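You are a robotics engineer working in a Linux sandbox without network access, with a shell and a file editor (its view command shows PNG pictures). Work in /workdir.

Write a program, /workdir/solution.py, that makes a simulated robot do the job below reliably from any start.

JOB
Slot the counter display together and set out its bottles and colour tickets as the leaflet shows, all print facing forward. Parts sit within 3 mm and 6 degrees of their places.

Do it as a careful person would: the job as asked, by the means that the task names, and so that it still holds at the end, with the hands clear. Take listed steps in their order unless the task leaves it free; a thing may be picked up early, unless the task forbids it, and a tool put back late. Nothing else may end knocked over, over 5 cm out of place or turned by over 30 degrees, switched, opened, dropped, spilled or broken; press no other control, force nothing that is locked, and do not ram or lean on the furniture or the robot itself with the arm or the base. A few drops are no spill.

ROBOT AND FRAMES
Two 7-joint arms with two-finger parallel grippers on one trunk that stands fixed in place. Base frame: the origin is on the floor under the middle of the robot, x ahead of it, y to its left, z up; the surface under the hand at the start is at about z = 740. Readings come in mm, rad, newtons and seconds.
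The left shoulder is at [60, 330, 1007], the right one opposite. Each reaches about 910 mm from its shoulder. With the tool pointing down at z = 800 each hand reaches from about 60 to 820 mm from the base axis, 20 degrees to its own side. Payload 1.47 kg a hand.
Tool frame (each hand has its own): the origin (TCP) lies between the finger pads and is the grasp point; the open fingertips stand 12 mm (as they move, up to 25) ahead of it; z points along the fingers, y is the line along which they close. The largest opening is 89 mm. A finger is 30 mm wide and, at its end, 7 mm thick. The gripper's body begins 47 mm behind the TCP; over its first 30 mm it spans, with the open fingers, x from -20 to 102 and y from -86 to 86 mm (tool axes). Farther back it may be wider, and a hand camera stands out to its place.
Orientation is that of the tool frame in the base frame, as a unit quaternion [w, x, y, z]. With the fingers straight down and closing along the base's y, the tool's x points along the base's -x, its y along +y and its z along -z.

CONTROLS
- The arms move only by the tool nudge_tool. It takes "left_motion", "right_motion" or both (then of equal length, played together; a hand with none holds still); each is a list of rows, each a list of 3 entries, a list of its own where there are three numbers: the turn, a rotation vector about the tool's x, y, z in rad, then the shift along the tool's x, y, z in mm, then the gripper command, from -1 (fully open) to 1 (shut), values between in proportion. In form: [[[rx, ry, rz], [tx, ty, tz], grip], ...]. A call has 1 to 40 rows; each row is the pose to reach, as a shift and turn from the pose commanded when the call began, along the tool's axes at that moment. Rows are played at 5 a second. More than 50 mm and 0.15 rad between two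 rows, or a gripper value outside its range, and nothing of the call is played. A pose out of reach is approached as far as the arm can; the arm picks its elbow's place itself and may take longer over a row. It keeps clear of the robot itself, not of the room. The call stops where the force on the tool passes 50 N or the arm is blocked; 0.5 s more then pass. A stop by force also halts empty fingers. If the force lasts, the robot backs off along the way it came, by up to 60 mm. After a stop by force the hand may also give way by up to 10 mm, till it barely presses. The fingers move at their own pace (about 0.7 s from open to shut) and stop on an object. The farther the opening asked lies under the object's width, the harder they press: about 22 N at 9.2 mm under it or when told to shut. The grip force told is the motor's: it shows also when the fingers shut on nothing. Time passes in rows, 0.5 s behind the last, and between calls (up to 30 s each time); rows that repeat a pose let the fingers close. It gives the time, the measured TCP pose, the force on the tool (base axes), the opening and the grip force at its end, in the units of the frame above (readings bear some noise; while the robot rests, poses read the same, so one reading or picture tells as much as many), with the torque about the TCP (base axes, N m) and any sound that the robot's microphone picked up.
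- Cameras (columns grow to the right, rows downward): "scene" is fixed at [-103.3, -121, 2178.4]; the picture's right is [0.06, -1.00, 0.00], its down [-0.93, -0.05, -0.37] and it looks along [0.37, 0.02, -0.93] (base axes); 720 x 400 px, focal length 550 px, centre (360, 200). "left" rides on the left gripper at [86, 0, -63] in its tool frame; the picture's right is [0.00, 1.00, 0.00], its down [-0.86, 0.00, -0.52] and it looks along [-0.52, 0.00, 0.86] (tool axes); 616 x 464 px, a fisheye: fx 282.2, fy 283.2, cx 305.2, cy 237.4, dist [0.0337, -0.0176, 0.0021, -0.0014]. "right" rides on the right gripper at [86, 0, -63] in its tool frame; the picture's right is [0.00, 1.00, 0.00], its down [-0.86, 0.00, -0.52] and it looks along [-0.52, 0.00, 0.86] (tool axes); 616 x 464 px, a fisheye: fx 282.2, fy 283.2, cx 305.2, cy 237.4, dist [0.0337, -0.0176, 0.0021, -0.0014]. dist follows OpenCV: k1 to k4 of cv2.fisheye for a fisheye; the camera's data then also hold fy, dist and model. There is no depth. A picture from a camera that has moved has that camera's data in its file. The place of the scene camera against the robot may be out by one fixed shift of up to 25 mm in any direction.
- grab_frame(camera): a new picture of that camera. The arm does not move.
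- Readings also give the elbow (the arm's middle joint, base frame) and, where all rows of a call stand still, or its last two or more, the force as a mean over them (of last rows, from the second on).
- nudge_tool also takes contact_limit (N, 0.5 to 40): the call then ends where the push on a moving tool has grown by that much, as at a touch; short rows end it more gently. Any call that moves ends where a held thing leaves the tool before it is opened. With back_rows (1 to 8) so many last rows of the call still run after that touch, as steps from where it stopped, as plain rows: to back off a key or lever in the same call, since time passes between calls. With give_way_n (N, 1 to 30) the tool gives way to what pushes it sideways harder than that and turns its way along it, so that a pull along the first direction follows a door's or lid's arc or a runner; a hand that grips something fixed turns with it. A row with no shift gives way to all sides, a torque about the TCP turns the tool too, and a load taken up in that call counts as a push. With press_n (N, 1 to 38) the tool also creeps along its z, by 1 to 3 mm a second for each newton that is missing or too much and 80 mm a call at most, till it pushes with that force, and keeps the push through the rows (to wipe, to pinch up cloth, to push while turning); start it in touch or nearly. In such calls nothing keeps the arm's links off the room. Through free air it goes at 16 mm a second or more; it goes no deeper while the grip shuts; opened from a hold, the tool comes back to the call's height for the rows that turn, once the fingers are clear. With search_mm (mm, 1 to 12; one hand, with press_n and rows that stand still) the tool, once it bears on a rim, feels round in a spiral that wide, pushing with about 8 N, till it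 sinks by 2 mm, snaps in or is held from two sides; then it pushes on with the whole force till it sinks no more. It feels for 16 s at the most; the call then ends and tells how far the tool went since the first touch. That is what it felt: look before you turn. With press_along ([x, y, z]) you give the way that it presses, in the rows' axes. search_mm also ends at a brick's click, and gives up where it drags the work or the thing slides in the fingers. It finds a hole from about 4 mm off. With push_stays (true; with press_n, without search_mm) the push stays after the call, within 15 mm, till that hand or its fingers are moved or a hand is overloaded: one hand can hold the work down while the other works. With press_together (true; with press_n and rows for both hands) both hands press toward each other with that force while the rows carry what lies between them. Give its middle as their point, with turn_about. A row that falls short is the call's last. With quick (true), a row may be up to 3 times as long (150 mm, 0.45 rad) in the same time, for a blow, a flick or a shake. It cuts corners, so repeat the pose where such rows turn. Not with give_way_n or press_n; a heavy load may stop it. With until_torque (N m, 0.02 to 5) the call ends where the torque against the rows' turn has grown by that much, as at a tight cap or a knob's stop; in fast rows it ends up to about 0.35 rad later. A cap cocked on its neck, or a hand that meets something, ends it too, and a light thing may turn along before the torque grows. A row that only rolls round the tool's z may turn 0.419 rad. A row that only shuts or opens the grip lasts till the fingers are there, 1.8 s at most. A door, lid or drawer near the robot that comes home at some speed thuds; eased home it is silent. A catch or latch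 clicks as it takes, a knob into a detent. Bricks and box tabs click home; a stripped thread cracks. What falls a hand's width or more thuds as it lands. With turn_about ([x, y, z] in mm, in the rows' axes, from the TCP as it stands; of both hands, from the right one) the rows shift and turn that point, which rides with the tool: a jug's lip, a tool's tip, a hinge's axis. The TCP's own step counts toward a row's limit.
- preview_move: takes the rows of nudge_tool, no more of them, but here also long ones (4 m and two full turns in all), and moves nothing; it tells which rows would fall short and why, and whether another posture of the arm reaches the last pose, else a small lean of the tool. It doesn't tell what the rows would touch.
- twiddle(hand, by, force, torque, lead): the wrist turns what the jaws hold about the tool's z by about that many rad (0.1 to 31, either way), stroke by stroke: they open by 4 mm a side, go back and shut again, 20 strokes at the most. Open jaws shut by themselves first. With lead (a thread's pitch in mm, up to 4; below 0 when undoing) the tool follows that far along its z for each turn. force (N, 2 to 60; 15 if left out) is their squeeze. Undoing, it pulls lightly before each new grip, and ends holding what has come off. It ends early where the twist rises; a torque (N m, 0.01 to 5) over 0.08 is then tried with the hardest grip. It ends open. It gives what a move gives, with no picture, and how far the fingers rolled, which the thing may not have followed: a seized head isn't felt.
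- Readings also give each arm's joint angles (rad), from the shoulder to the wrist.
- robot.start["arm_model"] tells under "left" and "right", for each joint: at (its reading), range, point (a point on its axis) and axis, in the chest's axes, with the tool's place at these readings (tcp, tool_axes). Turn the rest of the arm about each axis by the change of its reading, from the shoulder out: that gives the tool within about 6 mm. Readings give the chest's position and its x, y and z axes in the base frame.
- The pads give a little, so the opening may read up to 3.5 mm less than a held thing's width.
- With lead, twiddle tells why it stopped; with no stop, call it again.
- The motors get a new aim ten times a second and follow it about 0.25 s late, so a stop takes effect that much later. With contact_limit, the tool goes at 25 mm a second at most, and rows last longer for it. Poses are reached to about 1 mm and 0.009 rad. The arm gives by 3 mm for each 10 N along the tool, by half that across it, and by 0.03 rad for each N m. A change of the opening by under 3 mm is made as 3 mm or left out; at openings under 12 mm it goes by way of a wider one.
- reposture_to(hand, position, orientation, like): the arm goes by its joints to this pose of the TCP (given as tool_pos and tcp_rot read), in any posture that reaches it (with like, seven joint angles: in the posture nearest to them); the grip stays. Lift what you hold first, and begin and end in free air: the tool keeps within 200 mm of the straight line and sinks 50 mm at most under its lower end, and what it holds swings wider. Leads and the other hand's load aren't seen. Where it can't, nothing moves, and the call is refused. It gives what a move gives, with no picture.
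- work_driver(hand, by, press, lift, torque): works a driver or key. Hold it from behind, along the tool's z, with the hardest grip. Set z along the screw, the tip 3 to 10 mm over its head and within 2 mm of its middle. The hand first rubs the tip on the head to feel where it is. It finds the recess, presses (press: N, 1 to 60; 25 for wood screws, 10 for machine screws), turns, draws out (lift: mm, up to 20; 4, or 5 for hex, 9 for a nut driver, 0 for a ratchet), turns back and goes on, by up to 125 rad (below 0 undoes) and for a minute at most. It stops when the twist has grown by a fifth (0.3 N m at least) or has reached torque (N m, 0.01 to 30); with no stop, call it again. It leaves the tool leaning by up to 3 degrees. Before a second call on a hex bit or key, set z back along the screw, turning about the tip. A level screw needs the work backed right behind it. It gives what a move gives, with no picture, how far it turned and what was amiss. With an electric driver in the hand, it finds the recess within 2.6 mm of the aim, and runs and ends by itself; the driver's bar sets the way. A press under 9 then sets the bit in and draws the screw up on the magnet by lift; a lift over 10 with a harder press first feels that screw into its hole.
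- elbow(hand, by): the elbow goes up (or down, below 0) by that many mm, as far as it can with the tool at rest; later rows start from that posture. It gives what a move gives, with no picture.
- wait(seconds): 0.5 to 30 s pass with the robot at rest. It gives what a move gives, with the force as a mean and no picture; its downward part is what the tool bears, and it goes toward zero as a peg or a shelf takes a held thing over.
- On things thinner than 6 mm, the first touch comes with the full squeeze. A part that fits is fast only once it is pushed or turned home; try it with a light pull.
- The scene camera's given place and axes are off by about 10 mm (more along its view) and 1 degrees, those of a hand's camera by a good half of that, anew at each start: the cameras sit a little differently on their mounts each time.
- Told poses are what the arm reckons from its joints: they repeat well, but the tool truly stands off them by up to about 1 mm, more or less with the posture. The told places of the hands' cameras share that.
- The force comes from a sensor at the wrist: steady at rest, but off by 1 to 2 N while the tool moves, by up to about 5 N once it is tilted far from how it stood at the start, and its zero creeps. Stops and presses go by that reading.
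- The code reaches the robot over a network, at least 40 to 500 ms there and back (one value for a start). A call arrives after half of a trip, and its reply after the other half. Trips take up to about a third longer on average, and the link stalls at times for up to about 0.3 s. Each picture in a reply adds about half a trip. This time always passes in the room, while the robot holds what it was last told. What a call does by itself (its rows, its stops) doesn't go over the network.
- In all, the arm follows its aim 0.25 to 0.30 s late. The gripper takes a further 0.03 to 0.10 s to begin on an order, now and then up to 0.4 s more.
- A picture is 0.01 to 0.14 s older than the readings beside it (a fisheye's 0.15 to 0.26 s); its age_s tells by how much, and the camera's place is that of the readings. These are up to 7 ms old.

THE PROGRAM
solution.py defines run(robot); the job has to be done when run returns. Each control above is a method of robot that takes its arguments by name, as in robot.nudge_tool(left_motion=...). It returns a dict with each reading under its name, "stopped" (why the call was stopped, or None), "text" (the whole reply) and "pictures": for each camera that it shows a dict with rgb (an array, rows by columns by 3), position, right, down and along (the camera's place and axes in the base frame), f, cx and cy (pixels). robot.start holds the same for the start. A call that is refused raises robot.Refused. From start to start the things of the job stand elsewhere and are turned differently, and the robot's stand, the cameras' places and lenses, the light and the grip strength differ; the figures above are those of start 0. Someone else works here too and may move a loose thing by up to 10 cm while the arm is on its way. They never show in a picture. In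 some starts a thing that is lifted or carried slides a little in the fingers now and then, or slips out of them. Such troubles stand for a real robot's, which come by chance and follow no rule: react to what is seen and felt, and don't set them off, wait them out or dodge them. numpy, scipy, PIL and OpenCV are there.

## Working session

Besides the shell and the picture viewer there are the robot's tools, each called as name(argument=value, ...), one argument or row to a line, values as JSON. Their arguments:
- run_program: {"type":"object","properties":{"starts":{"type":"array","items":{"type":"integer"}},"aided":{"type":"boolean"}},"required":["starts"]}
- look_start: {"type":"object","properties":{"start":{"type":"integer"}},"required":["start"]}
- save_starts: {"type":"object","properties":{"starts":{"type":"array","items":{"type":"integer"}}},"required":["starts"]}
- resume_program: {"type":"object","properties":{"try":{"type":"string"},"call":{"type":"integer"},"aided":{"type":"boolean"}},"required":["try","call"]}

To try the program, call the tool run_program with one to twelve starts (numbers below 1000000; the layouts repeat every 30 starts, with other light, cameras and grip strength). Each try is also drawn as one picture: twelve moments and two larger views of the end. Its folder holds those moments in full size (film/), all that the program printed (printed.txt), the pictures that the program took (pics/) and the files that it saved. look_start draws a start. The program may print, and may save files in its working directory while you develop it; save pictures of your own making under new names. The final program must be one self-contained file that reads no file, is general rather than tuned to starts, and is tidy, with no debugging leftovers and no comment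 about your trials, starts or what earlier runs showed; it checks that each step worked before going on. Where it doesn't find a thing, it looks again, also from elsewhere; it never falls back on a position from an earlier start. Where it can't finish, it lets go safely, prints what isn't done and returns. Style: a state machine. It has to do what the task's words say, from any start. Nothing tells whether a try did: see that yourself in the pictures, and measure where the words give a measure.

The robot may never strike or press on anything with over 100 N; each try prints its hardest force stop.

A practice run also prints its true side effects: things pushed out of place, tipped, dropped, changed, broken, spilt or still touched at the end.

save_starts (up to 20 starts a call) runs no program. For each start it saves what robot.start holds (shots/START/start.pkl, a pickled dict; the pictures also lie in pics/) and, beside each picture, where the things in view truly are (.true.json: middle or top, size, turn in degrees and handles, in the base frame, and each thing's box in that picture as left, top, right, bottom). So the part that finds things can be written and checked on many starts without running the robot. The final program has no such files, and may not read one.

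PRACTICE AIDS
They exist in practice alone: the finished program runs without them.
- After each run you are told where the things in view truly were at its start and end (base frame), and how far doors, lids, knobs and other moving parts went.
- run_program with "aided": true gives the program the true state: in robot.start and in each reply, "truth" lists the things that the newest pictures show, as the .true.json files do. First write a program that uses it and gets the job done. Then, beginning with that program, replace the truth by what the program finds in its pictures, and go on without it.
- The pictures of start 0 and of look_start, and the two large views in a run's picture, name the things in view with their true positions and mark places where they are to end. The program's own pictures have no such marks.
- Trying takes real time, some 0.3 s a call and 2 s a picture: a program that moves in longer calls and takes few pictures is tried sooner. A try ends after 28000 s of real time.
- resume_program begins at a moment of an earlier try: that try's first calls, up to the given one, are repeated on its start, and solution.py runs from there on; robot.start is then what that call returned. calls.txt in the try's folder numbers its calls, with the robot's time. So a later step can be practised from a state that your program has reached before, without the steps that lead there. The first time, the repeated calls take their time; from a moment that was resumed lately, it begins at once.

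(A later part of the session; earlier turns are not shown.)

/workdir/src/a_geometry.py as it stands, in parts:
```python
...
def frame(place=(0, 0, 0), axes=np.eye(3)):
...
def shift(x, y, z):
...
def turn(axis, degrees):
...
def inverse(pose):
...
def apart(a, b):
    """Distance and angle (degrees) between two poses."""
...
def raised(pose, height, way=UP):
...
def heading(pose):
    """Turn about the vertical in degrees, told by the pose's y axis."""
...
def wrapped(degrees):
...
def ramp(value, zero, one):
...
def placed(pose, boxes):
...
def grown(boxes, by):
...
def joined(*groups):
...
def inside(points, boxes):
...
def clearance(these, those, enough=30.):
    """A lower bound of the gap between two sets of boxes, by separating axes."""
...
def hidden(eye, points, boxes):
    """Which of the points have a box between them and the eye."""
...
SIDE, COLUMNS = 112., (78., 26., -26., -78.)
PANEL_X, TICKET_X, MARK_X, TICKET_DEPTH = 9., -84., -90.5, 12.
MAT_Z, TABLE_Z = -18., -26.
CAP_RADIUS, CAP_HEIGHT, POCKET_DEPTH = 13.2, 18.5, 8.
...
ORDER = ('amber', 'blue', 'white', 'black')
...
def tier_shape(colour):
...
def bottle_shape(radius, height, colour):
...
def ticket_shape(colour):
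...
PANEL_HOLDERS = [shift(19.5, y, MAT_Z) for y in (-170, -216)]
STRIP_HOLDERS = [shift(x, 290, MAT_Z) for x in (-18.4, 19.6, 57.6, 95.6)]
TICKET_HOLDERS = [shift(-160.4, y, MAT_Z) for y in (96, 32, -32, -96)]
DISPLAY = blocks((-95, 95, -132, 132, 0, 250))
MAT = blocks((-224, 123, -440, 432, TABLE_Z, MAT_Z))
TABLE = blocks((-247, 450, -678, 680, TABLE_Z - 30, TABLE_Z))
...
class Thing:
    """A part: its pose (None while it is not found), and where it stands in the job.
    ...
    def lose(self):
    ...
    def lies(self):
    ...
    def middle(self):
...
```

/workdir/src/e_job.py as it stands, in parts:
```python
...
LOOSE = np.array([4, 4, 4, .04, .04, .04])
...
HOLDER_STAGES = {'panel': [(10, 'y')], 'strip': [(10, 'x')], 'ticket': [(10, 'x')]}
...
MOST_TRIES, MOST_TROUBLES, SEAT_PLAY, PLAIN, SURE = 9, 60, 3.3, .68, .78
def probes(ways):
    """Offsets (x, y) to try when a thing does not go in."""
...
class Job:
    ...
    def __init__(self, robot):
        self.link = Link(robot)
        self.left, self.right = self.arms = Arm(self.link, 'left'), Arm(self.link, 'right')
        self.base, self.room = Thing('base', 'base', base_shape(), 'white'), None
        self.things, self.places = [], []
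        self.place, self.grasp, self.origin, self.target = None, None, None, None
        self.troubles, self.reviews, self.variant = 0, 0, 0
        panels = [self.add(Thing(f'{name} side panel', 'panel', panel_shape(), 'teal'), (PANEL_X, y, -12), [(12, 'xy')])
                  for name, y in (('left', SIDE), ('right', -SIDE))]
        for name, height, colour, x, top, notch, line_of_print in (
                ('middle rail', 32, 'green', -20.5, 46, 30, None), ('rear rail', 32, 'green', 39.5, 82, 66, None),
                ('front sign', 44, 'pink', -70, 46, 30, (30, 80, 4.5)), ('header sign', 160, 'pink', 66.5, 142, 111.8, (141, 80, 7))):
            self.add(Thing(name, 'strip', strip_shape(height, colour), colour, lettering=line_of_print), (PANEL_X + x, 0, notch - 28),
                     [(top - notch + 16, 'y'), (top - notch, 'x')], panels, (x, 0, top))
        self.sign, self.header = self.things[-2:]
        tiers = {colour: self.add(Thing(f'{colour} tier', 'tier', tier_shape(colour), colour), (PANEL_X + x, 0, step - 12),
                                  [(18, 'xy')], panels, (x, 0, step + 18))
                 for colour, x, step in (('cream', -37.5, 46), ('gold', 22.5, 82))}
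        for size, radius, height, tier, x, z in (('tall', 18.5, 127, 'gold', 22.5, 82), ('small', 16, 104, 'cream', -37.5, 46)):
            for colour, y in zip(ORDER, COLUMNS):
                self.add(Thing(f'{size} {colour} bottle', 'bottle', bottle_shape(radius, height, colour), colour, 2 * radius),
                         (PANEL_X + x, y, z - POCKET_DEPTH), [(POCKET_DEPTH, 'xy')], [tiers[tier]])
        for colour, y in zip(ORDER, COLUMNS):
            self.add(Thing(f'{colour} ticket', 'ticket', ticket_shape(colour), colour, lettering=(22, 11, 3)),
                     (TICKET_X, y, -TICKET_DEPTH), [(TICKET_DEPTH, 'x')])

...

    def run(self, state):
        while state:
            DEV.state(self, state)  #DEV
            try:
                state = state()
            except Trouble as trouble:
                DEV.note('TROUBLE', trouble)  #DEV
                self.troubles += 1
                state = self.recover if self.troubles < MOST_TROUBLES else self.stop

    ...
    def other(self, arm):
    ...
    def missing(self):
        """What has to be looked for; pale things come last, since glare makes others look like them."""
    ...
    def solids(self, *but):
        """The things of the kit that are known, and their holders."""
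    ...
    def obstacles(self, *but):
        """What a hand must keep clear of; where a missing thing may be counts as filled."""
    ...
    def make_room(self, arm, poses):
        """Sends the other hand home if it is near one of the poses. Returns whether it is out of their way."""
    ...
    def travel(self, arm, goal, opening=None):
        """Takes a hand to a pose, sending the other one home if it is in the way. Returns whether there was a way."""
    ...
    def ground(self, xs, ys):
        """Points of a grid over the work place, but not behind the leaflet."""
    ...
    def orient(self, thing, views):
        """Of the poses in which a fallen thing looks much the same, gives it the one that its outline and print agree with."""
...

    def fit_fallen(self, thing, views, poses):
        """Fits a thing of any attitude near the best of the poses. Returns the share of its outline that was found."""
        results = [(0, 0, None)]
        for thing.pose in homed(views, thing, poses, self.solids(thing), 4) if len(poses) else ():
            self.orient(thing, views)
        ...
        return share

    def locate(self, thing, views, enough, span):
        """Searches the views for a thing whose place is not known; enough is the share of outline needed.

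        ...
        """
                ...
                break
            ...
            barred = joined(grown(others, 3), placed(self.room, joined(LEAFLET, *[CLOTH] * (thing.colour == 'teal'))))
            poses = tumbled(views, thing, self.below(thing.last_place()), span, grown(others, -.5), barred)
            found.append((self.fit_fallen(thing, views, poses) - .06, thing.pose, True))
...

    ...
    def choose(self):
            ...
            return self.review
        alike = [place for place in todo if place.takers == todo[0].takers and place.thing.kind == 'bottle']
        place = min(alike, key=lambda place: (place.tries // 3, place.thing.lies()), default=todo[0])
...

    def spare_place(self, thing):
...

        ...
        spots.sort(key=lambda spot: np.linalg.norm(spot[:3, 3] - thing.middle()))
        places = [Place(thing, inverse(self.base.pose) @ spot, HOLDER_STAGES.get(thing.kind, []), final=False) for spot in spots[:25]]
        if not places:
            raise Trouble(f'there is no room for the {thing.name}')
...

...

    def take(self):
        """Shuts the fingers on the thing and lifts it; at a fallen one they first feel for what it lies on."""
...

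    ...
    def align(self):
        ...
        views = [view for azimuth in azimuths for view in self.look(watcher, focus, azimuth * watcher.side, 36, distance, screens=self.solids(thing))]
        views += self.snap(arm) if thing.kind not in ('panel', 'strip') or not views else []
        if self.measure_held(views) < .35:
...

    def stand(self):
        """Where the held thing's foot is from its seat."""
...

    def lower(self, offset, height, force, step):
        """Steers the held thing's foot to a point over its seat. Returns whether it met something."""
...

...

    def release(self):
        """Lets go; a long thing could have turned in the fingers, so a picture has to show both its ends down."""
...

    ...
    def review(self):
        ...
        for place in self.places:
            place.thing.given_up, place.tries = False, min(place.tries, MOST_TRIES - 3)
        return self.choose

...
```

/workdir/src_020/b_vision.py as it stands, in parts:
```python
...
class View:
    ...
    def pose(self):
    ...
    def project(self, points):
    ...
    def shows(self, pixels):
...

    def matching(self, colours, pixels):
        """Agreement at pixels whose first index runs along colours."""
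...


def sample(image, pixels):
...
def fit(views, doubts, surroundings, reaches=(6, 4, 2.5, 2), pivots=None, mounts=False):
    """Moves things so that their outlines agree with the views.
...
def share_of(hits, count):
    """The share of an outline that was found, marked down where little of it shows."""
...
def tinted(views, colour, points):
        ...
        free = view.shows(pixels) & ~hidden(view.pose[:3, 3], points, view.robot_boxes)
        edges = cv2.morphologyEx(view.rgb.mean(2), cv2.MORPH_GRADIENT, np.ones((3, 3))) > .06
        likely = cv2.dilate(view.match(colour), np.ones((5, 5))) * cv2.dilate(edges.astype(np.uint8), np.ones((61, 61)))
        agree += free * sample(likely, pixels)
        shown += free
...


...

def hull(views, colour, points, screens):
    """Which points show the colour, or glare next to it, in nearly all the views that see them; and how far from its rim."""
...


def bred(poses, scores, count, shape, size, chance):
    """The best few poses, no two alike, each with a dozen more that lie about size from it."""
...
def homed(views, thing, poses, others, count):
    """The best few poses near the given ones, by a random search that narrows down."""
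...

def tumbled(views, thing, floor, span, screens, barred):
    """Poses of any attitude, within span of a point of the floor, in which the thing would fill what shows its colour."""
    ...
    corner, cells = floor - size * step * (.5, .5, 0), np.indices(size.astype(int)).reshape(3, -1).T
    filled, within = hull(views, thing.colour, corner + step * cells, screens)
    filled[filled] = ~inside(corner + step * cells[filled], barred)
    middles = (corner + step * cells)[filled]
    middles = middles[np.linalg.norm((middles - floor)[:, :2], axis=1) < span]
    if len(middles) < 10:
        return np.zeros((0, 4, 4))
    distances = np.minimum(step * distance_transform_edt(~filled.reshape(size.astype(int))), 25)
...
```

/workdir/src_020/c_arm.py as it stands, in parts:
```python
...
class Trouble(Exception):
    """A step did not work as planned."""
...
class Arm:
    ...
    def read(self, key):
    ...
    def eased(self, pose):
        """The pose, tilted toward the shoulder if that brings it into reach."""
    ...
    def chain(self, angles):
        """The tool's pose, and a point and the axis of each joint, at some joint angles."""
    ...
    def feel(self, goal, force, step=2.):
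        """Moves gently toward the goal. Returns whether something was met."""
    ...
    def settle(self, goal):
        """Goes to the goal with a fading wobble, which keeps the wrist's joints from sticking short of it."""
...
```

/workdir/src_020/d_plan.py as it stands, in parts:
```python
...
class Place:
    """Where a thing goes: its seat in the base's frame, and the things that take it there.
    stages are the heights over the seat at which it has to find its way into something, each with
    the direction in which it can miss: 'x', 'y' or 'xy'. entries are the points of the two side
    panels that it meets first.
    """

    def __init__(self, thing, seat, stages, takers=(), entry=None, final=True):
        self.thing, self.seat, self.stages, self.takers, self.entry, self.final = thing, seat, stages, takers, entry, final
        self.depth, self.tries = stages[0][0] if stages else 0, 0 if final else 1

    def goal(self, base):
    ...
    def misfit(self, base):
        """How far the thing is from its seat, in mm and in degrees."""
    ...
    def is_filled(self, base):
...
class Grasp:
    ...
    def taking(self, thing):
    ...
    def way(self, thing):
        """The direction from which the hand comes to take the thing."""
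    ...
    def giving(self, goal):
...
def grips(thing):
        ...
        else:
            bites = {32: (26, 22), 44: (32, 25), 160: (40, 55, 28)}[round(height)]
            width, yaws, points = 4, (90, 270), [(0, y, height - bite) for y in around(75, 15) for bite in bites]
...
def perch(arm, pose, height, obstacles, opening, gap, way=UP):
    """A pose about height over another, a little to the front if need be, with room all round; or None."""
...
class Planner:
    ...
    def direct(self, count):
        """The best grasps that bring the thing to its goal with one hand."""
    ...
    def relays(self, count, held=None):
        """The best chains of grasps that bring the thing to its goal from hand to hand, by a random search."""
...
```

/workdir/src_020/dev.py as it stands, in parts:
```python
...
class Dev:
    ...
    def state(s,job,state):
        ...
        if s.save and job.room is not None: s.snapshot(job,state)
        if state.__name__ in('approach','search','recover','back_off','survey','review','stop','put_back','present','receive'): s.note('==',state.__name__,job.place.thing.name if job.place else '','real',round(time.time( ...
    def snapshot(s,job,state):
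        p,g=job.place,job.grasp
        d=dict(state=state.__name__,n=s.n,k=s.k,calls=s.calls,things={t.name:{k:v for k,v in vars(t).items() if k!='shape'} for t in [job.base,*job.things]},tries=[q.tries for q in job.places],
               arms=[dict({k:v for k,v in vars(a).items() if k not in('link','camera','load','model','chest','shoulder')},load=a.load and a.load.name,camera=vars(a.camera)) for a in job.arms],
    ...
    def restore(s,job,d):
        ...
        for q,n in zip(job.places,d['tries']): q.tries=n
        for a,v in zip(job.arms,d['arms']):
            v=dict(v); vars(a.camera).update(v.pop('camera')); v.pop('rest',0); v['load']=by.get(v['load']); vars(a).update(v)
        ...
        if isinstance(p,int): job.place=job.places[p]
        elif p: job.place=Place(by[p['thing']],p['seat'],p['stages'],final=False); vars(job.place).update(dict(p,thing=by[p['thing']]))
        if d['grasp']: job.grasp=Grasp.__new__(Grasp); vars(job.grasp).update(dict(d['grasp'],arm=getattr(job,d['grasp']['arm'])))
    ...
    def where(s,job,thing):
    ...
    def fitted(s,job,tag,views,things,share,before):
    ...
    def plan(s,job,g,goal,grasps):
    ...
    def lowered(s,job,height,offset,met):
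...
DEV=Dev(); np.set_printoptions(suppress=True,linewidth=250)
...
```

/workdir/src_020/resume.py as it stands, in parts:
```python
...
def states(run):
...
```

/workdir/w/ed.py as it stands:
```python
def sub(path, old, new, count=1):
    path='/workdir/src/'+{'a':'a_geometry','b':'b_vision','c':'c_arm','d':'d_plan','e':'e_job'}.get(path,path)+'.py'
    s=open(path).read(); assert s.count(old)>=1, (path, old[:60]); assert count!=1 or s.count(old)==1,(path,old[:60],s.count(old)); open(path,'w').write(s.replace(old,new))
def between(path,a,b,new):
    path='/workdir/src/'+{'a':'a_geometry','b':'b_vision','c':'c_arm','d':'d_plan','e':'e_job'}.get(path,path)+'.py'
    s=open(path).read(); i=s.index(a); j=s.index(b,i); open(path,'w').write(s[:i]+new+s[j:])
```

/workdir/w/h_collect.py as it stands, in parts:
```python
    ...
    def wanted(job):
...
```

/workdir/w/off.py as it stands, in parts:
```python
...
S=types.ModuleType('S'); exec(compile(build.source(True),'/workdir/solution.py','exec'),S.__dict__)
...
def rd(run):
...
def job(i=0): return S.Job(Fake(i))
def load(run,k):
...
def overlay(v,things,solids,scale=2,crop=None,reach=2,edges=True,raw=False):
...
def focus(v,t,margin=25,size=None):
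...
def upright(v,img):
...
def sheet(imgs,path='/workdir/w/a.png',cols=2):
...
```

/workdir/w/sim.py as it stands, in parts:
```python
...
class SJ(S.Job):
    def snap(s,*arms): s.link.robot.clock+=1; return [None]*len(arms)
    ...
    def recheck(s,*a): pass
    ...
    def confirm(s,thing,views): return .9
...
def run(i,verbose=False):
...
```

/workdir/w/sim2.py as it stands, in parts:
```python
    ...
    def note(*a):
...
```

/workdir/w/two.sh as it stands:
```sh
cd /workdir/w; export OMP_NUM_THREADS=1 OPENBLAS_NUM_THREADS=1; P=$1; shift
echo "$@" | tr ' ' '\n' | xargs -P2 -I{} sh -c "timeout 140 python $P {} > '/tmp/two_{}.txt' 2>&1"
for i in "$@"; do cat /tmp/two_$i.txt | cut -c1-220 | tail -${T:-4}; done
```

```bash
cd /workdir/w; cat > e1.py <<'E'
from ed import *
# steps
sub('e',"""panels = [self.add(Thing(f'{name} side panel'""","""panels = [self.add(1, Thing(f'{name} side panel'""")
sub('e',"""        for name, height, colour, x, top, notch, line_of_print in (
                ('middle rail', 32, 'green', -20.5, 46, 30, None), ('rear rail', 32, 'green', 39.5, 82, 66, None),
                ('front sign', 44, 'pink', -70, 46, 30, (30, 80, 4.5)), ('header sign', 160, 'pink', 66.5, 142, 111.8, (141, 80, 7))):
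            self.add(Thing(name,""","""        for step, name, height, colour, x, top, notch, line_of_print in (
                (2, 'middle rail', 32, 'green', -20.5, 46, 30, None), (2, 'rear rail', 32, 'green', 39.5, 82, 66, None),
                (2, 'front sign', 44, 'pink', -70, 46, 30, (30, 80, 4.5)), (3, 'header sign', 160, 'pink', 66.5, 142, 111.8, (141, 80, 7))):
            self.add(step, Thing(name,""")
between('e',"        tiers = {colour: self.add(","    def run(self, state):",'''        tiers = {colour: self.add(step, Thing(f'{colour} tier', 'tier', tier_shape(colour), colour), (PANEL_X + x, 0, top - 12),
                                  [(18, 'xy')], panels, (x, 0, top + 18))
                 for step, colour, x, top in ((4, 'cream', -37.5, 46), (5, 'gold', 22.5, 82))}
        for step, size, radius, height, tier, x, top in ((6, 'tall', 18.5, 127, 'gold', 22.5, 82), (7, 'small', 16, 104, 'cream', -37.5, 46)):
            for colour, y in zip(ORDER, COLUMNS):
                self.add(step, Thing(f'{size} {colour} bottle', 'bottle', bottle_shape(radius, height, colour), colour, 2 * radius),
                         (PANEL_X + x, y, top - POCKET_DEPTH), [(POCKET_DEPTH, 'xy')], [tiers[tier]])
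        for colour, y in zip(ORDER, COLUMNS):
            self.add(8, Thing(f'{colour} ticket', 'ticket', ticket_shape(colour), colour, lettering=(22, 11, 3)),
                     (TICKET_X, y, -TICKET_DEPTH), [(TICKET_DEPTH, 'x')])

    def add(self, step, thing, seat, *more):
        self.things.append(thing)
        self.places.append(Place(thing, shift(*seat), *more, step=step))
        return thing

''')
sub('d',"""    the direction in which it can miss: 'x', 'y' or 'xy'. entries are the points of the two side
    panels that it meets first.
    \"\"\"

    def __init__(self, thing, seat, stages, takers=(), entry=None, final=True):
        self.thing, self.seat, self.stages, self.takers, self.entry, self.final = thing, seat, stages, takers, entry, final
        self.depth, self.tries = stages[0][0] if stages else 0, 0 if final else 1
""","""    the direction in which it can miss: 'x', 'y' or 'xy'. entry is the point of each side panel that
    it meets first. step is its turn in the job; a place without one only serves for the time being.
    \"\"\"

    def __init__(self, thing, seat, stages, takers=(), entry=None, step=0):
        self.thing, self.seat, self.stages, self.takers, self.entry = thing, seat, stages, takers, entry
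        self.step, self.final, self.depth = step, step > 0, stages[0][0] if stages else 0
        self.tries, self.put_off = 0 if step else 1, 0
""")
sub('d',"{32: (26, 22), 44: (32, 25), 160: (40, 55, 28)}","{32: (26, 22, 14), 44: (32, 25, 14), 160: (40, 55, 28)}")
sub('e',"""        self.place, self.grasp, self.origin, self.target = None, None, None, None
        self.troubles, self.reviews, self.variant = 0, 0, 0
""","""        self.wanted, self.place, self.grasp, self.origin, self.target = None, None, None, None, None
        self.troubles, self.reviews, self.idle_torque = 0, 0, 0.
""")
between('e',"        alike = [place for place in todo if place.takers","    def take(self):",'''        self.wanted = place = min((place for place in todo if place.step == todo[0].step),
                                  key=lambda place: (place.tries // 3 + place.put_off, place.thing.astray or place.thing.lies()))
        thing, place.tries = place.thing, place.tries + 1
        if place.tries > MOST_TRIES or place.put_off > 3:
            thing.given_up = True
            return self.choose
        in_the_way = [other for other in self.loose() if clearance(other.boxes(), placed(self.base.pose, DISPLAY)) < 0
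                      or (thing, other) == (self.sign, self.header) and not thing.astray and self.room_between(other) < 45]
        in_the_way += [thing] * (thing.kind == 'bottle' and thing.lies() or thing.kind == 'ticket' and thing.astray)
        self.place = next(filter(None, map(self.spare_place, in_the_way)), place)
        return self.approach

    def room_between(self, other, pose=None):
        """The gap between the wanted thing and another, where that is or at a pose."""
        return clearance(placed(other.pose if pose is None else pose, other.shape.boxes), self.wanted.thing.boxes(), 85)

    def loose(self):
        """The other things that are still to be placed, those nearest to the wanted one first."""
        return sorted((place.thing for place in self.places if place is not self.wanted and place.thing.pose is not None
                       and not place.thing.given_up and place.misfit(self.base)[0] > 20), key=self.room_between)

    def spare_place(self, thing):
        """The free holder or spot of the mat where a thing is easiest to set down for the time being, or None."""
        def is_free(spot):
            boxes = placed(spot, thing.shape.boxes)
            others = joined(*[other.boxes() for other in self.things if other.pose is not None and other is not thing])
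            farther = thing is self.wanted.thing or self.room_between(thing, spot) >= min(85, max(45, self.room_between(thing) + 15))
            return farther and (clearance(boxes, others) >= 3 if holders else clearance(boxes, self.solids(thing), 45) >= 45)

        holders = {'panel': PANEL_HOLDERS, 'strip': STRIP_HOLDERS, 'ticket': TICKET_HOLDERS}.get(thing.kind)
        spots = holders or [shift(*point) for point in self.ground(np.arange(-190, 150, 45), np.arange(-400, 401, 45)) if point[2] == MAT_Z]
        spots = sorted(filter(is_free, (self.room @ spot for spot in spots)), key=lambda spot: np.linalg.norm(spot[:3, 3] - thing.middle()))
        places = [Place(thing, inverse(self.base.pose) @ spot, HOLDER_STAGES.get(thing.kind, [])) for spot in spots[:25]]
        costs = [min([grasp.cost for grasp in self.planner(place).direct(1)], default=np.inf) for place in places]
        return places[np.argmin(costs)] if places and (min(costs) < np.inf or thing.astray or thing.lies()) else None

    def approach(self):
        """Brings a hand to the thing, and makes sure that it and its neighbours are still there."""
        thing, goal, planner = self.place.thing, self.place.goal(self.base), self.planner(self.place)
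        skipped = 3 * ((self.wanted.tries - self.wanted.put_off - 1) // 2)
        grasps = planner.direct(6 + skipped)
        if thing.astray or thing.lies():
            grasps = [grasp for grasp in grasps if grasp.cost < 18 or not thing.astray]
            grasps += [chain[0] for chain in planner.relays(6 + skipped)] if len(grasps) < 6 + skipped else []
        for grasp in grasps[skipped:] + grasps[:skipped]:
            arm, poses = grasp.arm, [grasp.taking(thing)] + ([] if grasp.spin is None else [grasp.giving(goal)])
            hover = perch(arm, poses[0], 50, self.obstacles(), grasp.opening, 10, grasp.way(thing))
            if hover is not None and self.make_room(arm, poses):
                DEV.plan(self, grasp, goal, grasps)  #DEV
                if self.travel(arm, hover, grasp.opening):
                    break
        else:
            return self.make_way
        self.grasp, views, before = grasp, self.snap(arm), thing.pose
        share = self.confirm(thing, views)
        DEV.fitted(self, 'hover', views, [thing], share, before)  #DEV
        if share < .35:
            thing.pose = before
            if not thing.vouched:
                thing.lose()
        self.recheck([other for other in self.things if other is not thing and not other.done and other.pose is not None
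                      and np.linalg.norm(other.middle() - hover[:3, 3]) < 260], views)
        if self.missing() or apart(thing.pose, before)[0] > 8 or self.place.final and self.place.is_filled(self.base):
            return self.choose
        return self.take

    def make_way(self):
        """Deals with a thing that cannot be grasped.

        The others of its step go first. Then a neighbour is set aside, then any grip will do, and then it is looked at afresh.
        """
        thing = self.place.thing
        DEV.note('NOTE no grasp', thing.name)  #DEV
        if self.wanted.put_off:
            near = [other for other in self.loose() if self.room_between(other) < 70 and thing is self.wanted.thing]
            spare = next(filter(None, map(self.spare_place, near)), None)
            if spare or not thing.astray:
                self.place, thing.astray = spare or self.place, thing.astray or not spare
                return self.approach
            thing.lose()
        self.wanted.put_off += 1
        return self.choose

''')
sub('e',"HOLDER_STAGES.get(thing.kind, []), final=False)\n        return self.carry","HOLDER_STAGES.get(thing.kind, []))\n        return self.carry")
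sub('e',"place.thing.given_up, place.tries = False, min(place.tries, MOST_TRIES - 3)","place.thing.given_up, place.tries, place.put_off = False, min(place.tries, MOST_TRIES - 3), min(place.put_off, 2)")
# yaw probes
between('e',"    def lower(self, offset, height","    def release(self):",'''    def aside(self):
        """The held thing's offset from its seat: a shift in x and y, and a turn in degrees."""
        return np.array([*self.stand()[:2], wrapped(heading(self.place.thing.pose) - heading(self.target))])

    def lower(self, offset, height, force, step):
        """Steers the held thing's foot to an offset and a height over its seat. Returns whether it met something."""
        arm = self.grasp.arm
        axes = (turn('z', offset[2]) @ self.target @ arm.grip)[:3, :3]
        lever = axes @ arm.asked_axes.T @ (arm.pose - self.place.thing.pose)[:3, 3]
        met = arm.feel(frame(self.target[:3, 3] + [*offset[:2], height] + lever, axes), force, step)
        DEV.lowered(self, height, offset, met)  #DEV
        return met

    def wriggle(self, offset):
        """Finds the way on for a thing that has caught on an edge. Returns the offset that lets it pass.

        Across a narrow gap it is rubbed to and fro; where the torque tells that one end has caught, it swings about the other.
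        """
        caught = self.stand()[2]
        ways = min(self.place.stages, key=lambda stage: abs(stage[0] - caught))[1]
        for probe in probes(ways):
            there = offset + (*probe, 0)
            if probe.any() and ways == 'x':
                self.lower(self.aside(), caught - .7, 6, 1)
                end = np.clip((self.grasp.arm.read('ft_torque')[0] - self.idle_torque) / .15, -1, 1)
                DEV.note('  low end', round(end, 1))  #DEV
                self.lower(there - (0, 0, np.degrees(end * probe[0] / SIDE)), caught - .7, 4, .4)
                there = np.where((True, False, True), self.aside(), offset)
            elif probe.any():
                self.lower((*self.stand()[:2], offset[2]), caught + 1.8, 5, 2)
                self.lower(there, caught + 1.2, 5, 2)
            if not self.lower(there, caught - 3.5, 2.5 if probe.any() else 4, .9) or self.stand()[2] < max(SEAT_PLAY, caught - 2):
                return there
        raise Trouble(f'the {self.place.thing.name} does not go in')

    def insert(self):
        """Feels the thing down into its seat."""
        arm, place, offset = self.grasp.arm, self.place, np.zeros(3)
        if arm.feel(arm.eased(raised(self.target @ arm.grip, place.depth + 14)), 3, 4):
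            raise Trouble(f'the {place.thing.name} met something over its place')
        arm.settle(raised(self.target @ arm.grip, place.depth + 9))
        marks, self.idle_torque = [(place.depth + 5, 2)], arm.read('ft_torque')[0]
        for height, _ in [*place.stages, (0, '')]:
            marks += [(height + 2, 2.5), (height - 2.5, .9)]
        for height, step in marks:
            while height < self.stand()[2] - .5 and self.lower(offset, height, 2.5, step):
                if self.stand()[2] < SEAT_PLAY or not place.stages:
                    return self.release
                offset = self.wriggle(offset)
        if not self.lower(offset, -9, 2.5, .9):
            raise Trouble(f'nothing bears the {place.thing.name}')
        return self.release

''')
sub('e',"if thing.kind not in ('panel', 'strip') or not views else []","if thing.kind not in ('panel', 'strip') or len(views) < 2 else []")
sub('dev',"Place(by[p['thing']],p['seat'],p['stages'],final=False)","Place(by[p['thing']],p['seat'],p['stages'])")
sub('dev',"tries=[q.tries for q in job.places],","tries=[q.tries for q in job.places],put_off=[q.put_off for q in job.places],wanted=job.wanted and job.places.index(job.wanted),")
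sub('dev',"        for a,v in zip(job.arms,d['arms']):","        for q,n in zip(job.places,d.get('put_off',())): q.put_off=n\n        job.wanted=job.places[d['wanted']] if d.get('wanted') is not None else job.places[d['place']] if isinstance(d['place'],int) else None\n        for a,v in zip(job.arms,d['arms']):")
sub('dev',"'put_back','present','receive')","'put_back','present','receive','make_way')")
E
python e1.py; cd ..; grep -n "variant\|final=" src/*.py w/sim*.py w/h*.py | cut -c1-160; cat w/sim.py w/sim2.py
```

```text
"""kinematic stand-in: python sim.py layouts..  (planner + routes on truth, no vision)"""
from off import *
import time,itertools
from tr import truth
from scipy.spatial.transform import Rotation as R
class Kin:
    def __init__(s,m,chest):
        s.at=np.array(m['at']); s.range=np.array(m['range']); s.pt=np.array(m['point'])+chest; s.ax=S.unit(np.array(m['axis']))
        s.T0=S.screw(S.unscrew(S.frame(np.array(m['tcp'])+chest,np.array(m['tool_axes']).T))); s.q=s.at.copy(); s.cmd=s.T0.copy(); s.open=88.8
    def fk(s,q):
        T=np.eye(4); P=[];A=[]
        Rs=R.from_rotvec(s.ax*(q-s.at)[:,None]).as_matrix()
        for i in range(7):
            P.append(T[:3,:3]@s.pt[i]+T[:3,3]); A.append(T[:3,:3]@s.ax[i]); T=T@S.frame(s.pt[i]-Rs[i]@s.pt[i],Rs[i])
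        return T@s.T0,np.array(P),np.array(A)
    def step(s,goal,n=4):
        for _ in range(n):
            T,P,A=s.fk(s.q); e=np.r_[(goal[:3,3]-T[:3,3])/300,R.from_matrix(goal[:3,:3]@T[:3,:3].T).as_rotvec()]
            if np.linalg.norm(e)<3e-4: break
            J=np.vstack([np.cross(A,T[:3,3]-P).T/300,A.T]); dq=J.T@np.linalg.solve(J@J.T+1e-5*np.eye(6),e)
            s.q=np.clip(s.q+dq*min(1,.25/abs(dq).max()),s.range[:,0],s.range[:,1])
class Sim(Fake):
    def __init__(s,i):
        Fake.__init__(s,i); c=np.array(s.start['chest position']); s.k={h:Kin(s.start['arm_model'][h],c) for h in('left','right')}; s.clock=0; s.J=None; s.worst={}; s.maxsw=0
    def reply(s,stopped=None):
        r={'stopped':stopped,'text':'','clock':s.clock,'chest position':s.start['chest position']}
        for h,k in s.k.items():
            T,P,A=k.fk(k.q); x,y,z,w=R.from_matrix(T[:3,:3]).as_quat()
            r.update({h+'_tool_pos':T[:3,3].round(1).tolist(),h+'_tcp_rot':[w,x,y,z],h+'_joint angles':k.q.round(3).tolist(),h+'_elbow':P[3].round().tolist(),h+'_opening':k.open,h+'_wrist_force':[0,0,0],h+'_ft_torque':[0,0,0]})
        return r
    def check(s,h):
        J=s.J; k=s.k[h]; T,P,A=k.fk(k.q); arm=getattr(J,h)
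        real=arm.links_at(k.q)
        o=s.k['left' if h=='right' else 'right']; T2,P2,A2=o.fk(o.q)
        oth=S.joined(S.placed(T2,S.hand_boxes(o.open)),J.other(arm).links_at(o.q))
        hand=S.placed(T,S.hand_boxes(k.open))
        for name,g in (('wall',S.clearance(S.joined(real,hand),S.placed(J.truth[0],S.joined(S.WALL,S.LEAFLET)))),('link',S.clearance(real,J.solids(arm.load)) if J.room is not None else 30),('arms',S.clearance(S.joined(real,hand),oth)),('limit',100*min((k.q-k.range[:,0]).min(),(k.range[:,1]-k.q).min()))):
            if g<s.worst.get(name,(30,))[0]: s.worst[name]=(round(float(g)),h,J.place.thing.name if J.place else '',s.state)
        if J.room is not None: s.maxsw=max(s.maxsw,np.linalg.norm(arm.joints(T)[2]-P[3]))
    def nudge_tool(s,left_motion=None,right_motion=None,**o):
        h='left' if left_motion else 'right'; rows=left_motion or right_motion; k=s.k[h]; prev=np.zeros(6); J=s.J; stop=None; base=k.cmd
        assert len(rows)<=40
        for n,(r,t,g) in enumerate(rows):
            x=np.r_[t,r]; d=S.apart(S.screw(prev),S.screw(x)); prev=x
            if d[0]>50 or np.radians(d[1])>.15: raise s.Refused(f'row too long {d}')
        for n,(r,t,g) in enumerate(rows):
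            k.cmd=S.screw(S.unscrew(base@S.screw(np.r_[t,r]))); arm=getattr(J,h)
            if arm.load and s.state=='insert':
                low=(k.cmd@S.inverse(arm.grip))[2,3]-J.target[2,3]
                if low<0: k.cmd=S.raised(k.cmd,-low); stop='as much as was asked'
            k.step(k.cmd); s.clock+=.2; want=(1-g)/2*89
            k.open=max(want,(J.grasp if J.grasp.arm is arm else J.next).width) if want<1 else want
            if n%2==0 or n==len(rows)-1: s.check(h)
            if stop: break
        k.cmd=k.fk(k.q)[0]; s.clock+=.7
        return s.reply(stop)
    def elbow(s,hand,by):
        k=s.k[hand]
        for _ in range(30):
            T,P,A=k.fk(k.q); J=np.vstack([np.cross(A,T[:3,3]-P).T/300,A.T]); n=np.linalg.svd(J)[2][-1]
            g=np.cross(A[:3],P[3]-P[:3])[:,2]@n[:3]
            if abs(g)<8: break
            q=k.q+n*np.sign(g)*.06
            if (q<k.range[:,0]+.03).any() or (q>k.range[:,1]-.03).any(): break
            k.q=q; k.step(k.cmd)
        s.check(hand); s.clock+=1.5; s.elbows=getattr(s,'elbows',0)+1; return s.reply()
    def wait(s,seconds): s.clock+=seconds; return s.reply()
    def preview_move(s,**a): return s.reply()
    def reposture_to(s,hand,position,orientation,like):
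        k=s.k[hand]; w,x,y,z=orientation; k.cmd=S.frame(position,R.from_quat([x,y,z,w]).as_matrix()); q0=k.q; k.q=np.array(like); k.step(k.cmd,60); q1=k.q; s.clock+=2
        if abs(q1-like).max()>.05: print('   like off',np.round(like,2),q1.round(2))
        if True:
            s.elbows=getattr(s,'elbows',0)+1; k.q=(q0+q1)/2; d=S.apart(k.fk(k.q)[0],k.cmd); s.wander=max(getattr(s,"wander",(0,0)),(round(d[0]),round(d[1]))) if s.J.room is not None else (0,0); s.check(hand); k.q=q1
        return s.reply()
def true_poses(J,i):
    T=truth(i); rng=np.random.default_rng(i); by=lambda n:[t for t in T if t['name']==n]
    P=sorted(by('stepped side panel'),key=lambda t:-t['centre'][1]); base=S.shift(P[0]['centre'][0]-20,P[0]['centre'][1]+170,766); out={}
    def put(name,t,yaw=0,h=None):
        th=[x for x in J.things if x.name==name][0]; A=S.turn('z',yaw)
        if t['tilt']>45: A=S.turn('z',-90+(t['yaw']+90)%180-90)@S.turn('y',90)
        elif 'header' in name: A=S.turn('y',-t['tilt'])
        out[name]=S.shift(*t['centre'])@A@S.shift(0,0,-th.shape.height/2)
    put('left side panel',P[0]); put('right side panel',P[1])
    for n,t in zip(('middle rail','rear rail'),sorted(by('cross rail'),key=lambda t:t['centre'][0])): put(n,t)
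    put('front sign',by('low front sign')[0]); put('header sign',by('tall header sign')[0])
    for c in('cream','gold'): t=by(c+' display tier')[0]; put(c+' tier',t,(t['yaw']+180)%180-90)
    for z in('tall','small'):
        for c,t in zip(rng.permutation(S.ORDER),by(z+' dummy bottle')):
            if t['tilt']>45: t=dict(t,yaw=t['yaw']+90)
            put(f'{z} {c} bottle',t)
    for c,h in zip(rng.permutation(S.ORDER),S.TICKET_HOLDERS): out[c+' ticket']=base@h
    return base,out
class SJ(S.Job):
    def snap(s,*arms): s.link.robot.clock+=1; return [None]*len(arms)
    def find_base(s):
        focus=np.array([580,50,766.]); assert s.look(s.left,focus,s.left.bearing(focus),62,420)
        s.room=s.base.pose=s.truth[0]; return s.survey
    def recheck(s,*a): pass
    def read_marks(s,*a): pass
    def locate(s,thing,views,enough,fallen): thing.pose=s.truth[1][thing.name]; thing.astray=thing.name in s.fallen
    fallen=()
    def hold_out(s): s.next=S.Job.hold_out(s); return s.next
    def orient(s,*a): pass
    def confirm(s,thing,views): return .9
    def measure_held(s,views):
        if len(views)<2 and s.link.robot.state=='align': S.DEV.note('NOVIEW',s.place.thing.name,len(views))
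        return .9
    def best_fit(s,*a,**k): return .9
    def look(s,arm,focus,*a,**k):
        v=S.Job.look(s,arm,focus,*a,**k)
        if not v and s.link.robot.state!='align': S.DEV.note('nolook',arm.name,s.link.robot.state,s.place.thing.name if s.place else '',focus.round(),np.round(a))
        return v
    def review(s): return s.stop
S.fit=lambda views,doubts,*a,**k:{t:(90,100) for t in doubts}
S.likeliest=lambda *a:[]
def run(i,verbose=False):
    rob=Sim(i); J=SJ(rob); rob.J=J; J.truth=true_poses(J,i); D=S.DEV; log=[]
    for n in('call','views','fitted','lowered','calibrated','found','finish','dump'): setattr(D,n,lambda *a,**k:None)
    def state(job,st): rob.state=st.__name__
    def note(*a):
        if a[0]=='plan' and rob.state=='choose': return
        if verbose or a[0] in('TROUBLE','nolook','NOVIEW','NOTE back off') or (a[0]=='plan' and (a[2]>0 or a[3]>(16 if 'gold' in a[1] or 'ticket' in a[1] else 9))):
            l=' '.join(str(x) for x in a).replace('np.float64','')
            if a[0]=='TROUBLE': l+=f' [{rob.state}: {J.place.thing.name if J.place else ""}]'
            if l not in log or verbose: log.append(l); print('  ',l,flush=True)
    D.state=state; D.note=note; S.print=lambda *a:None; t=time.time()
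    J.run(J.raise_arms)
    print(f'L{i}',J.truth[0][:2,3],'undone',[t.name for t in J.things if not t.done][:3],'troubles',J.troubles,'clock',round(rob.clock),'cpu',round(time.time()-t),'sw',round(rob.maxsw),getattr(rob,'elbows',0),getattr(rob,'wander',0),{k:v for k,v in rob.worst.items() if v[0]<12},flush=True)
    return J
if __name__=='__main__':
    for i in sys.argv[1:]:
        if i!='v': run(int(i),'v' in sys.argv)
"""python sim2.py [v] cNN (dump case) | rNN[:name] (random fall)"""
from sim import *
import fall
def random_fall(J,seed,name):
    rng=np.random.default_rng(seed); t=J.things[rng.integers(18)] if not name else rng.choice([t for t in J.things if name in t.name])
    home=t.middle()
    for p in J.places[:J.things.index(t)]: p.thing.pose=p.goal(J.base); p.thing.done=True; p.tries=1
    if t is J.sign: J.header.pose=J.room@S.STRIP_HOLDERS[0]
    goal=J.place_of(t).goal(J.base)[:3,3]; t.pose=None
    rests={'panel':[S.turn('x',90),S.turn('x',-90)],'strip':[S.turn('y',90),S.turn('y',-90)],'tier':[S.turn('y',180),S.turn('y',90),S.turn('y',180)],'bottle':[S.turn('y',90)],
           'ticket':[S.turn('y',90),S.turn('y',-90),S.turn('x',90),S.turn('x',-90),S.turn('x',180)]}[t.kind]
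    for _ in range(3000):
        s=rng.uniform(); c=home*s+goal*(1-s)+rng.normal(0,45,3); yaw=rng.uniform(0,360) if t.kind in('bottle','ticket') else rng.normal(0,20)
        P=S.frame(c)@S.turn('z',yaw)@rests[rng.integers(len(rests))]@S.frame(-t.shape.middle); b=S.placed(P,t.shape.boxes)
        loc=S.carried(S.inverse(J.room),c); fl=J.floored(loc[None])[0,2]+J.room[2,3]
        P=S.raised(P,fl-((b[:,0,2]-S.extents(b)[:,2]).min() if t.kind!='bottle' else c[2]-t.diameter/2)+.01)
        if loc[0]>-230 and S.clearance(S.placed(P,S.grown(t.shape.boxes,-1.5)),J.obstacles() if 0 else S.joined(J.solids(t),S.placed(J.room,S.joined(S.MAT,S.LEAFLET))))>0: t.pose=P; return t
    return None
def case(arg,verbose):
    n,_,name=arg[1:].partition(':'); n=int(n); rob=Sim(n%30); J=SJ(rob); rob.J=J; D=S.DEV; log=[]
    if arg[0]=='c':
        run,k=fall.cases()[n]; d=pickle.load(open(glob.glob(rd(run)+f'/f{k:03d}_*.pkl')[0],'rb'))
        for t in [J.base,*J.things]: t.pose=d['poses'][t.name]
        J.room=J.base.pose; t=[t for t in J.things if t.name==d['things'][0]][0]; t.pose,t.astray=pickle.load(open(f'/tmp/v2_{n}.pkl','rb'))
        if not t.astray: return
        for p in J.places[:J.things.index(t)]: p.thing.pose=p.goal(J.base); p.thing.done=True; p.tries=1
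        for o in J.things:
            if o.pose is None: o.given_up=True
    else:
        J.room,P=true_poses(J,n%30); J.base.pose=J.room
        for t in J.things: t.pose=P[t.name]
        t=random_fall(J,n,name)
        if t is None: print(arg,'no place'); return
        t.astray=True
    J.truth=(J.room,{}); where=D.where(J,t); J.place_of(t).tries=1; t.vouched=True
    for n_ in('call','views','fitted','lowered','calibrated','found','finish','dump'): setattr(D,n_,lambda *a,**k:None)
    steps=[]
    def state(job,st):
        rob.state=st.__name__; steps.append(rob.state)
        if t.done or t.given_up or len(steps)>70: raise StopIteration
    def note(*a):
        if verbose or a[0] in('TROUBLE','NOTE back off','NOTE no relay'):
            l=' '.join(str(x) for x in a).replace('np.float64','')
            if l not in log or verbose: log.append(l); print('    ',l,f'[{rob.state}]',flush=True)
    D.state=state; D.note=note; S.print=lambda *a:None; t0=time.time(); rob.state=''
    for arm in J.arms: arm.asked_opening=30; arm.straighten(arm.rest)
    rob.worst={}
    try: J.run(J.choose)
    except StopIteration: pass
    print(arg,'OK ' if t.done else 'FAIL',t.name,J.room[:2,3].round(),where,'takes',steps.count('take'),'handovers',steps.count('receive'),'troubles',J.troubles,'cpu',round(time.time()-t0),{k:(v[0],v[1][0],v[3]) for k,v in rob.worst.items() if v[0]<8},flush=True)
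if __name__=='__main__':
    for a in sys.argv[1:]:
        if a!='v': case(a,'v' in sys.argv)
```

```bash
cd /workdir/w; cat > e2.py <<'E'
from ed import *
sub('e',"""            spare = next(filter(None, map(self.spare_place, near)), None)
            if spare or not thing.astray:
                self.place, thing.astray = spare or self.place, thing.astray or not spare
                return self.approach
            thing.lose()
""","""            for self.place in filter(None, map(self.spare_place, near)):
                return self.approach
            if not thing.astray:
                thing.astray = True
                return self.approach
            thing.lose()
""".replace("""            for self.place in filter(None, map(self.spare_place, near)):
                return self.approach
""","""            spare = next(filter(None, map(self.spare_place, near)), None)
            if spare:
                self.place = spare
                return self.approach
"""))
between('b',"def hull(views","def bred(",'''def hull(views, colour, points, screens, twins):
    """Which points show the colour, or glare next to it, in nearly all the views that see them; and how far from an edge.

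    A view tells nothing about a point that it shows in front of one of the twins, which have that colour too.
    """
    shown, agrees = np.zeros((2, len(views), len(points)), bool)
    within = np.zeros(shown.shape, np.float32)
    for k, view in enumerate(views):
        pixels, match = view.project(points), view.match(colour)
        match = np.maximum(match, view.glare * (cv2.dilate(match, np.ones((25, 25))) > .6))
        patch = cv2.erode(cv2.dilate(match, np.ones((7, 7))), np.ones((5, 5))) > .4
        scale = np.linalg.norm(points - view.pose[:3, 3], axis=1) / view.focal[0]
        shown[k], agrees[k] = view.shows(pixels), sample(patch.astype(np.float32), pixels) > .3
        within[k] = np.minimum(sample(distance_transform_edt(patch & ~view.edges()).astype(np.float32), pixels) * scale, 40)
    likely = np.nonzero((agrees & shown).sum(0) >= 2)[0]
    for some, (k, view) in itertools.product(np.array_split(likely, 1 + len(likely) // 8000), enumerate(views)):
        eye = view.pose[:3, 3]
        shown[k, some] &= ~hidden(eye, points[some], joined(screens, view.robot_boxes)) & ~hidden(eye, 3 * points[some] - 2 * eye, twins)
    agree = (agrees & shown).sum(0)
    return agree >= np.maximum(2, .7 * shown.sum(0)), (within * shown).sum(0) / np.maximum(agree, 1)


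''')
sub('b',"""    def matching(self, colours, pixels):""","""    def edges(self):
        return cv2.morphologyEx(self.rgb.mean(2), cv2.MORPH_GRADIENT, np.ones((3, 3))) > .06

    def matching(self, colours, pixels):""")
sub('b',"""        edges = cv2.morphologyEx(view.rgb.mean(2), cv2.MORPH_GRADIENT, np.ones((3, 3))) > .06
        likely = cv2.dilate(view.match(colour), np.ones((5, 5))) * cv2.dilate(edges.astype(np.uint8), np.ones((61, 61)))
""","""        likely = cv2.dilate(view.match(colour), np.ones((5, 5))) * cv2.dilate(view.edges().astype(np.uint8), np.ones((61, 61)))
""")
sub('b',"def tumbled(views, thing, floor, span, screens, barred):","def tumbled(views, thing, floor, span, solids, twins, barred):")
sub('b',"""corner + step * cells, screens)
""","""corner + step * cells, grown(solids, -.5), twins)
""")
sub('b',"""    middles = middles[np.linalg.norm((middles - floor)[:, :2], axis=1) < span]
""","""    middles = middles[np.linalg.norm((middles - floor)[:, :2], axis=1) < span]
    middles = middles[inside(middles, grown(solids, 1.3 * shape.half.max()))]
""")
between('e',"    def fit_fallen(","    def locate(self",'''    def twins(self, thing, margin):
        """Boxes round the other things of a thing's colour."""
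        return grown(joined(*[other.boxes() for other in self.things
                              if other is not thing and other.pose is not None and other.colour == thing.colour]), margin)

    def supports(self, thing):
        return joined(self.solids(thing), placed(self.room, joined(MAT, TABLE)))

    def fit_fallen(self, thing, views, poses):
        """Fits a thing of any attitude near the best of the poses, without the edges that may be those of its twins.

        Returns the share of its outline that was found, marked down if it would float or lie within something.
        """
        results, screens = [(0, 0, None)], joined(self.solids(thing), self.twins(thing, 3.5))
        for thing.pose in homed(views, thing, poses, screens, 4) if len(poses) else ():
            self.orient(thing, views)
            hits, count = fit(views, {thing: LOOSE}, lambda thing: screens)[thing]
            gap = clearance(placed(thing.pose, thing.shape.core), self.supports(thing))
            hits *= 1 - .5 * max(ramp(gap, 5, 15), ramp(gap, -2.5, -8))
            DEV.note('  gap', round(gap, 1), round(hits), count)  #DEV
            results.append((hits - .4 * count, share_of(hits, count), thing.pose))
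        _, share, thing.pose = max(results, key=lambda result: result[0])
        return share

''')
sub('e',"span, grown(others, -.5), barred)","span, self.supports(thing), self.twins(thing, 1.5), barred)")
E
python e2.py; cat > t6.py <<'E'
# python t6.py run dump name span : locate a missing thing offline from a stock dump
from off import *
import time,resume
np.set_printoptions(suppress=True,linewidth=200)
for a in sys.argv[1:]:
    run,k,*rest=a.split(':'); J,V,T,d=load(run,int(k)); t=T[0]
    st=[s for s in resume.states(rd(run)) if s['k']<int(k) and s['state']=='search'][-1]
    t.last_pose=st['things'][t.name]['last_pose']; J.room=st['job']['room']
    notes=[]; S.DEV.note=lambda *a:notes.append(' '.join(str(x) for x in a)); t0=time.time()
    J.locate(t,V,.55,int(rest[0]) if rest else 130)
    print(a,len(V),*[n for n in notes if not n.startswith('print')],round(time.time()-t0),'s',flush=True)
    if t.pose is not None:
        def crop(v):
            c=focus(v,t,25); return upright(v,overlay(v,[t],J.solids,400/(int(c[2])-int(c[0])),c))
        sheet([crop(v) for v in V],'/tmp/t6_%s.png'%k,cols=3)
E
T=6 bash two.sh t6.py 020_100:55 020_101:25 020_100:11 020_101:34
```

```text
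020_100:55 5   gap -0.1 204 230   gap -7.0 93 230   gap -4.1 149 230   gap 3.9 161 241 found white ticket [0.3, 0.23, -0.8] [-101.2  -51.2    0. ] r[92.5 -1.  -1.1]  11 s
020_101:25 3   gap 25.1 31 128   gap 25.6 30 115   gap 26.5 29 105   gap 25.3 30 120 found front sign [0.06] None 4 s
020_100:11 3   gap 0.1 293 304   gap 0.1 291 304   gap 0.2 288 304   gap 0.1 291 304 found middle rail [0.37, -0.88] [-20.2 290.6  -2.9] r[ 0.2 96.2  0.1]  4 s
020_101:34 3   gap -29.6 22 143   gap -40.3 11 148   gap -38.4 16 137   gap -24.9 21 161 found front sign [0.5, 0.06] None 4 s
```

```bash
cd /workdir/w; T=6 bash two.sh t6.py 020_101:26:260 020_101:27:260 020_101:28:260 020_101:29:260 020_101:30:260 020_101:31:260; cat > t7.py <<'E'
from off import *
imgs=[]
for k in sys.argv[2:]:
    J,V,T,d=load(sys.argv[1],int(k))
    imgs+=[upright(v,cv2.resize(v.raw,None,fx=float(os.environ.get('F',.75)),fy=float(os.environ.get('F',.75)),interpolation=cv2.INTER_AREA)) for v in V]
sheet(imgs,cols=int(os.environ.get('COLS',3)))
E
python t7.py 020_101 25 26
```

```text
020_101:26:260 3 found front sign [0.0, 0.0, 0.06] None 2 s
020_101:27:260 3   gap -12.4 42 104   gap -6.1 39 106   gap -10.2 32 102   gap 1.4 61 97 found front sign [-0.52] None 5 s
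020_101:28:260 3   gap -8.5 20 151   gap -9.9 23 144   gap -16.1 22 154   gap -8.9 31 190 found front sign [0.06] None 5 s
020_101:29:260 3 found front sign [0.06] None 1 s
020_101:30:260 6 found front sign [0.1, 0.06] None 5 s
020_101:31:260 6   gap 30.0 14 170 found front sign [0.06] None 9 s
```

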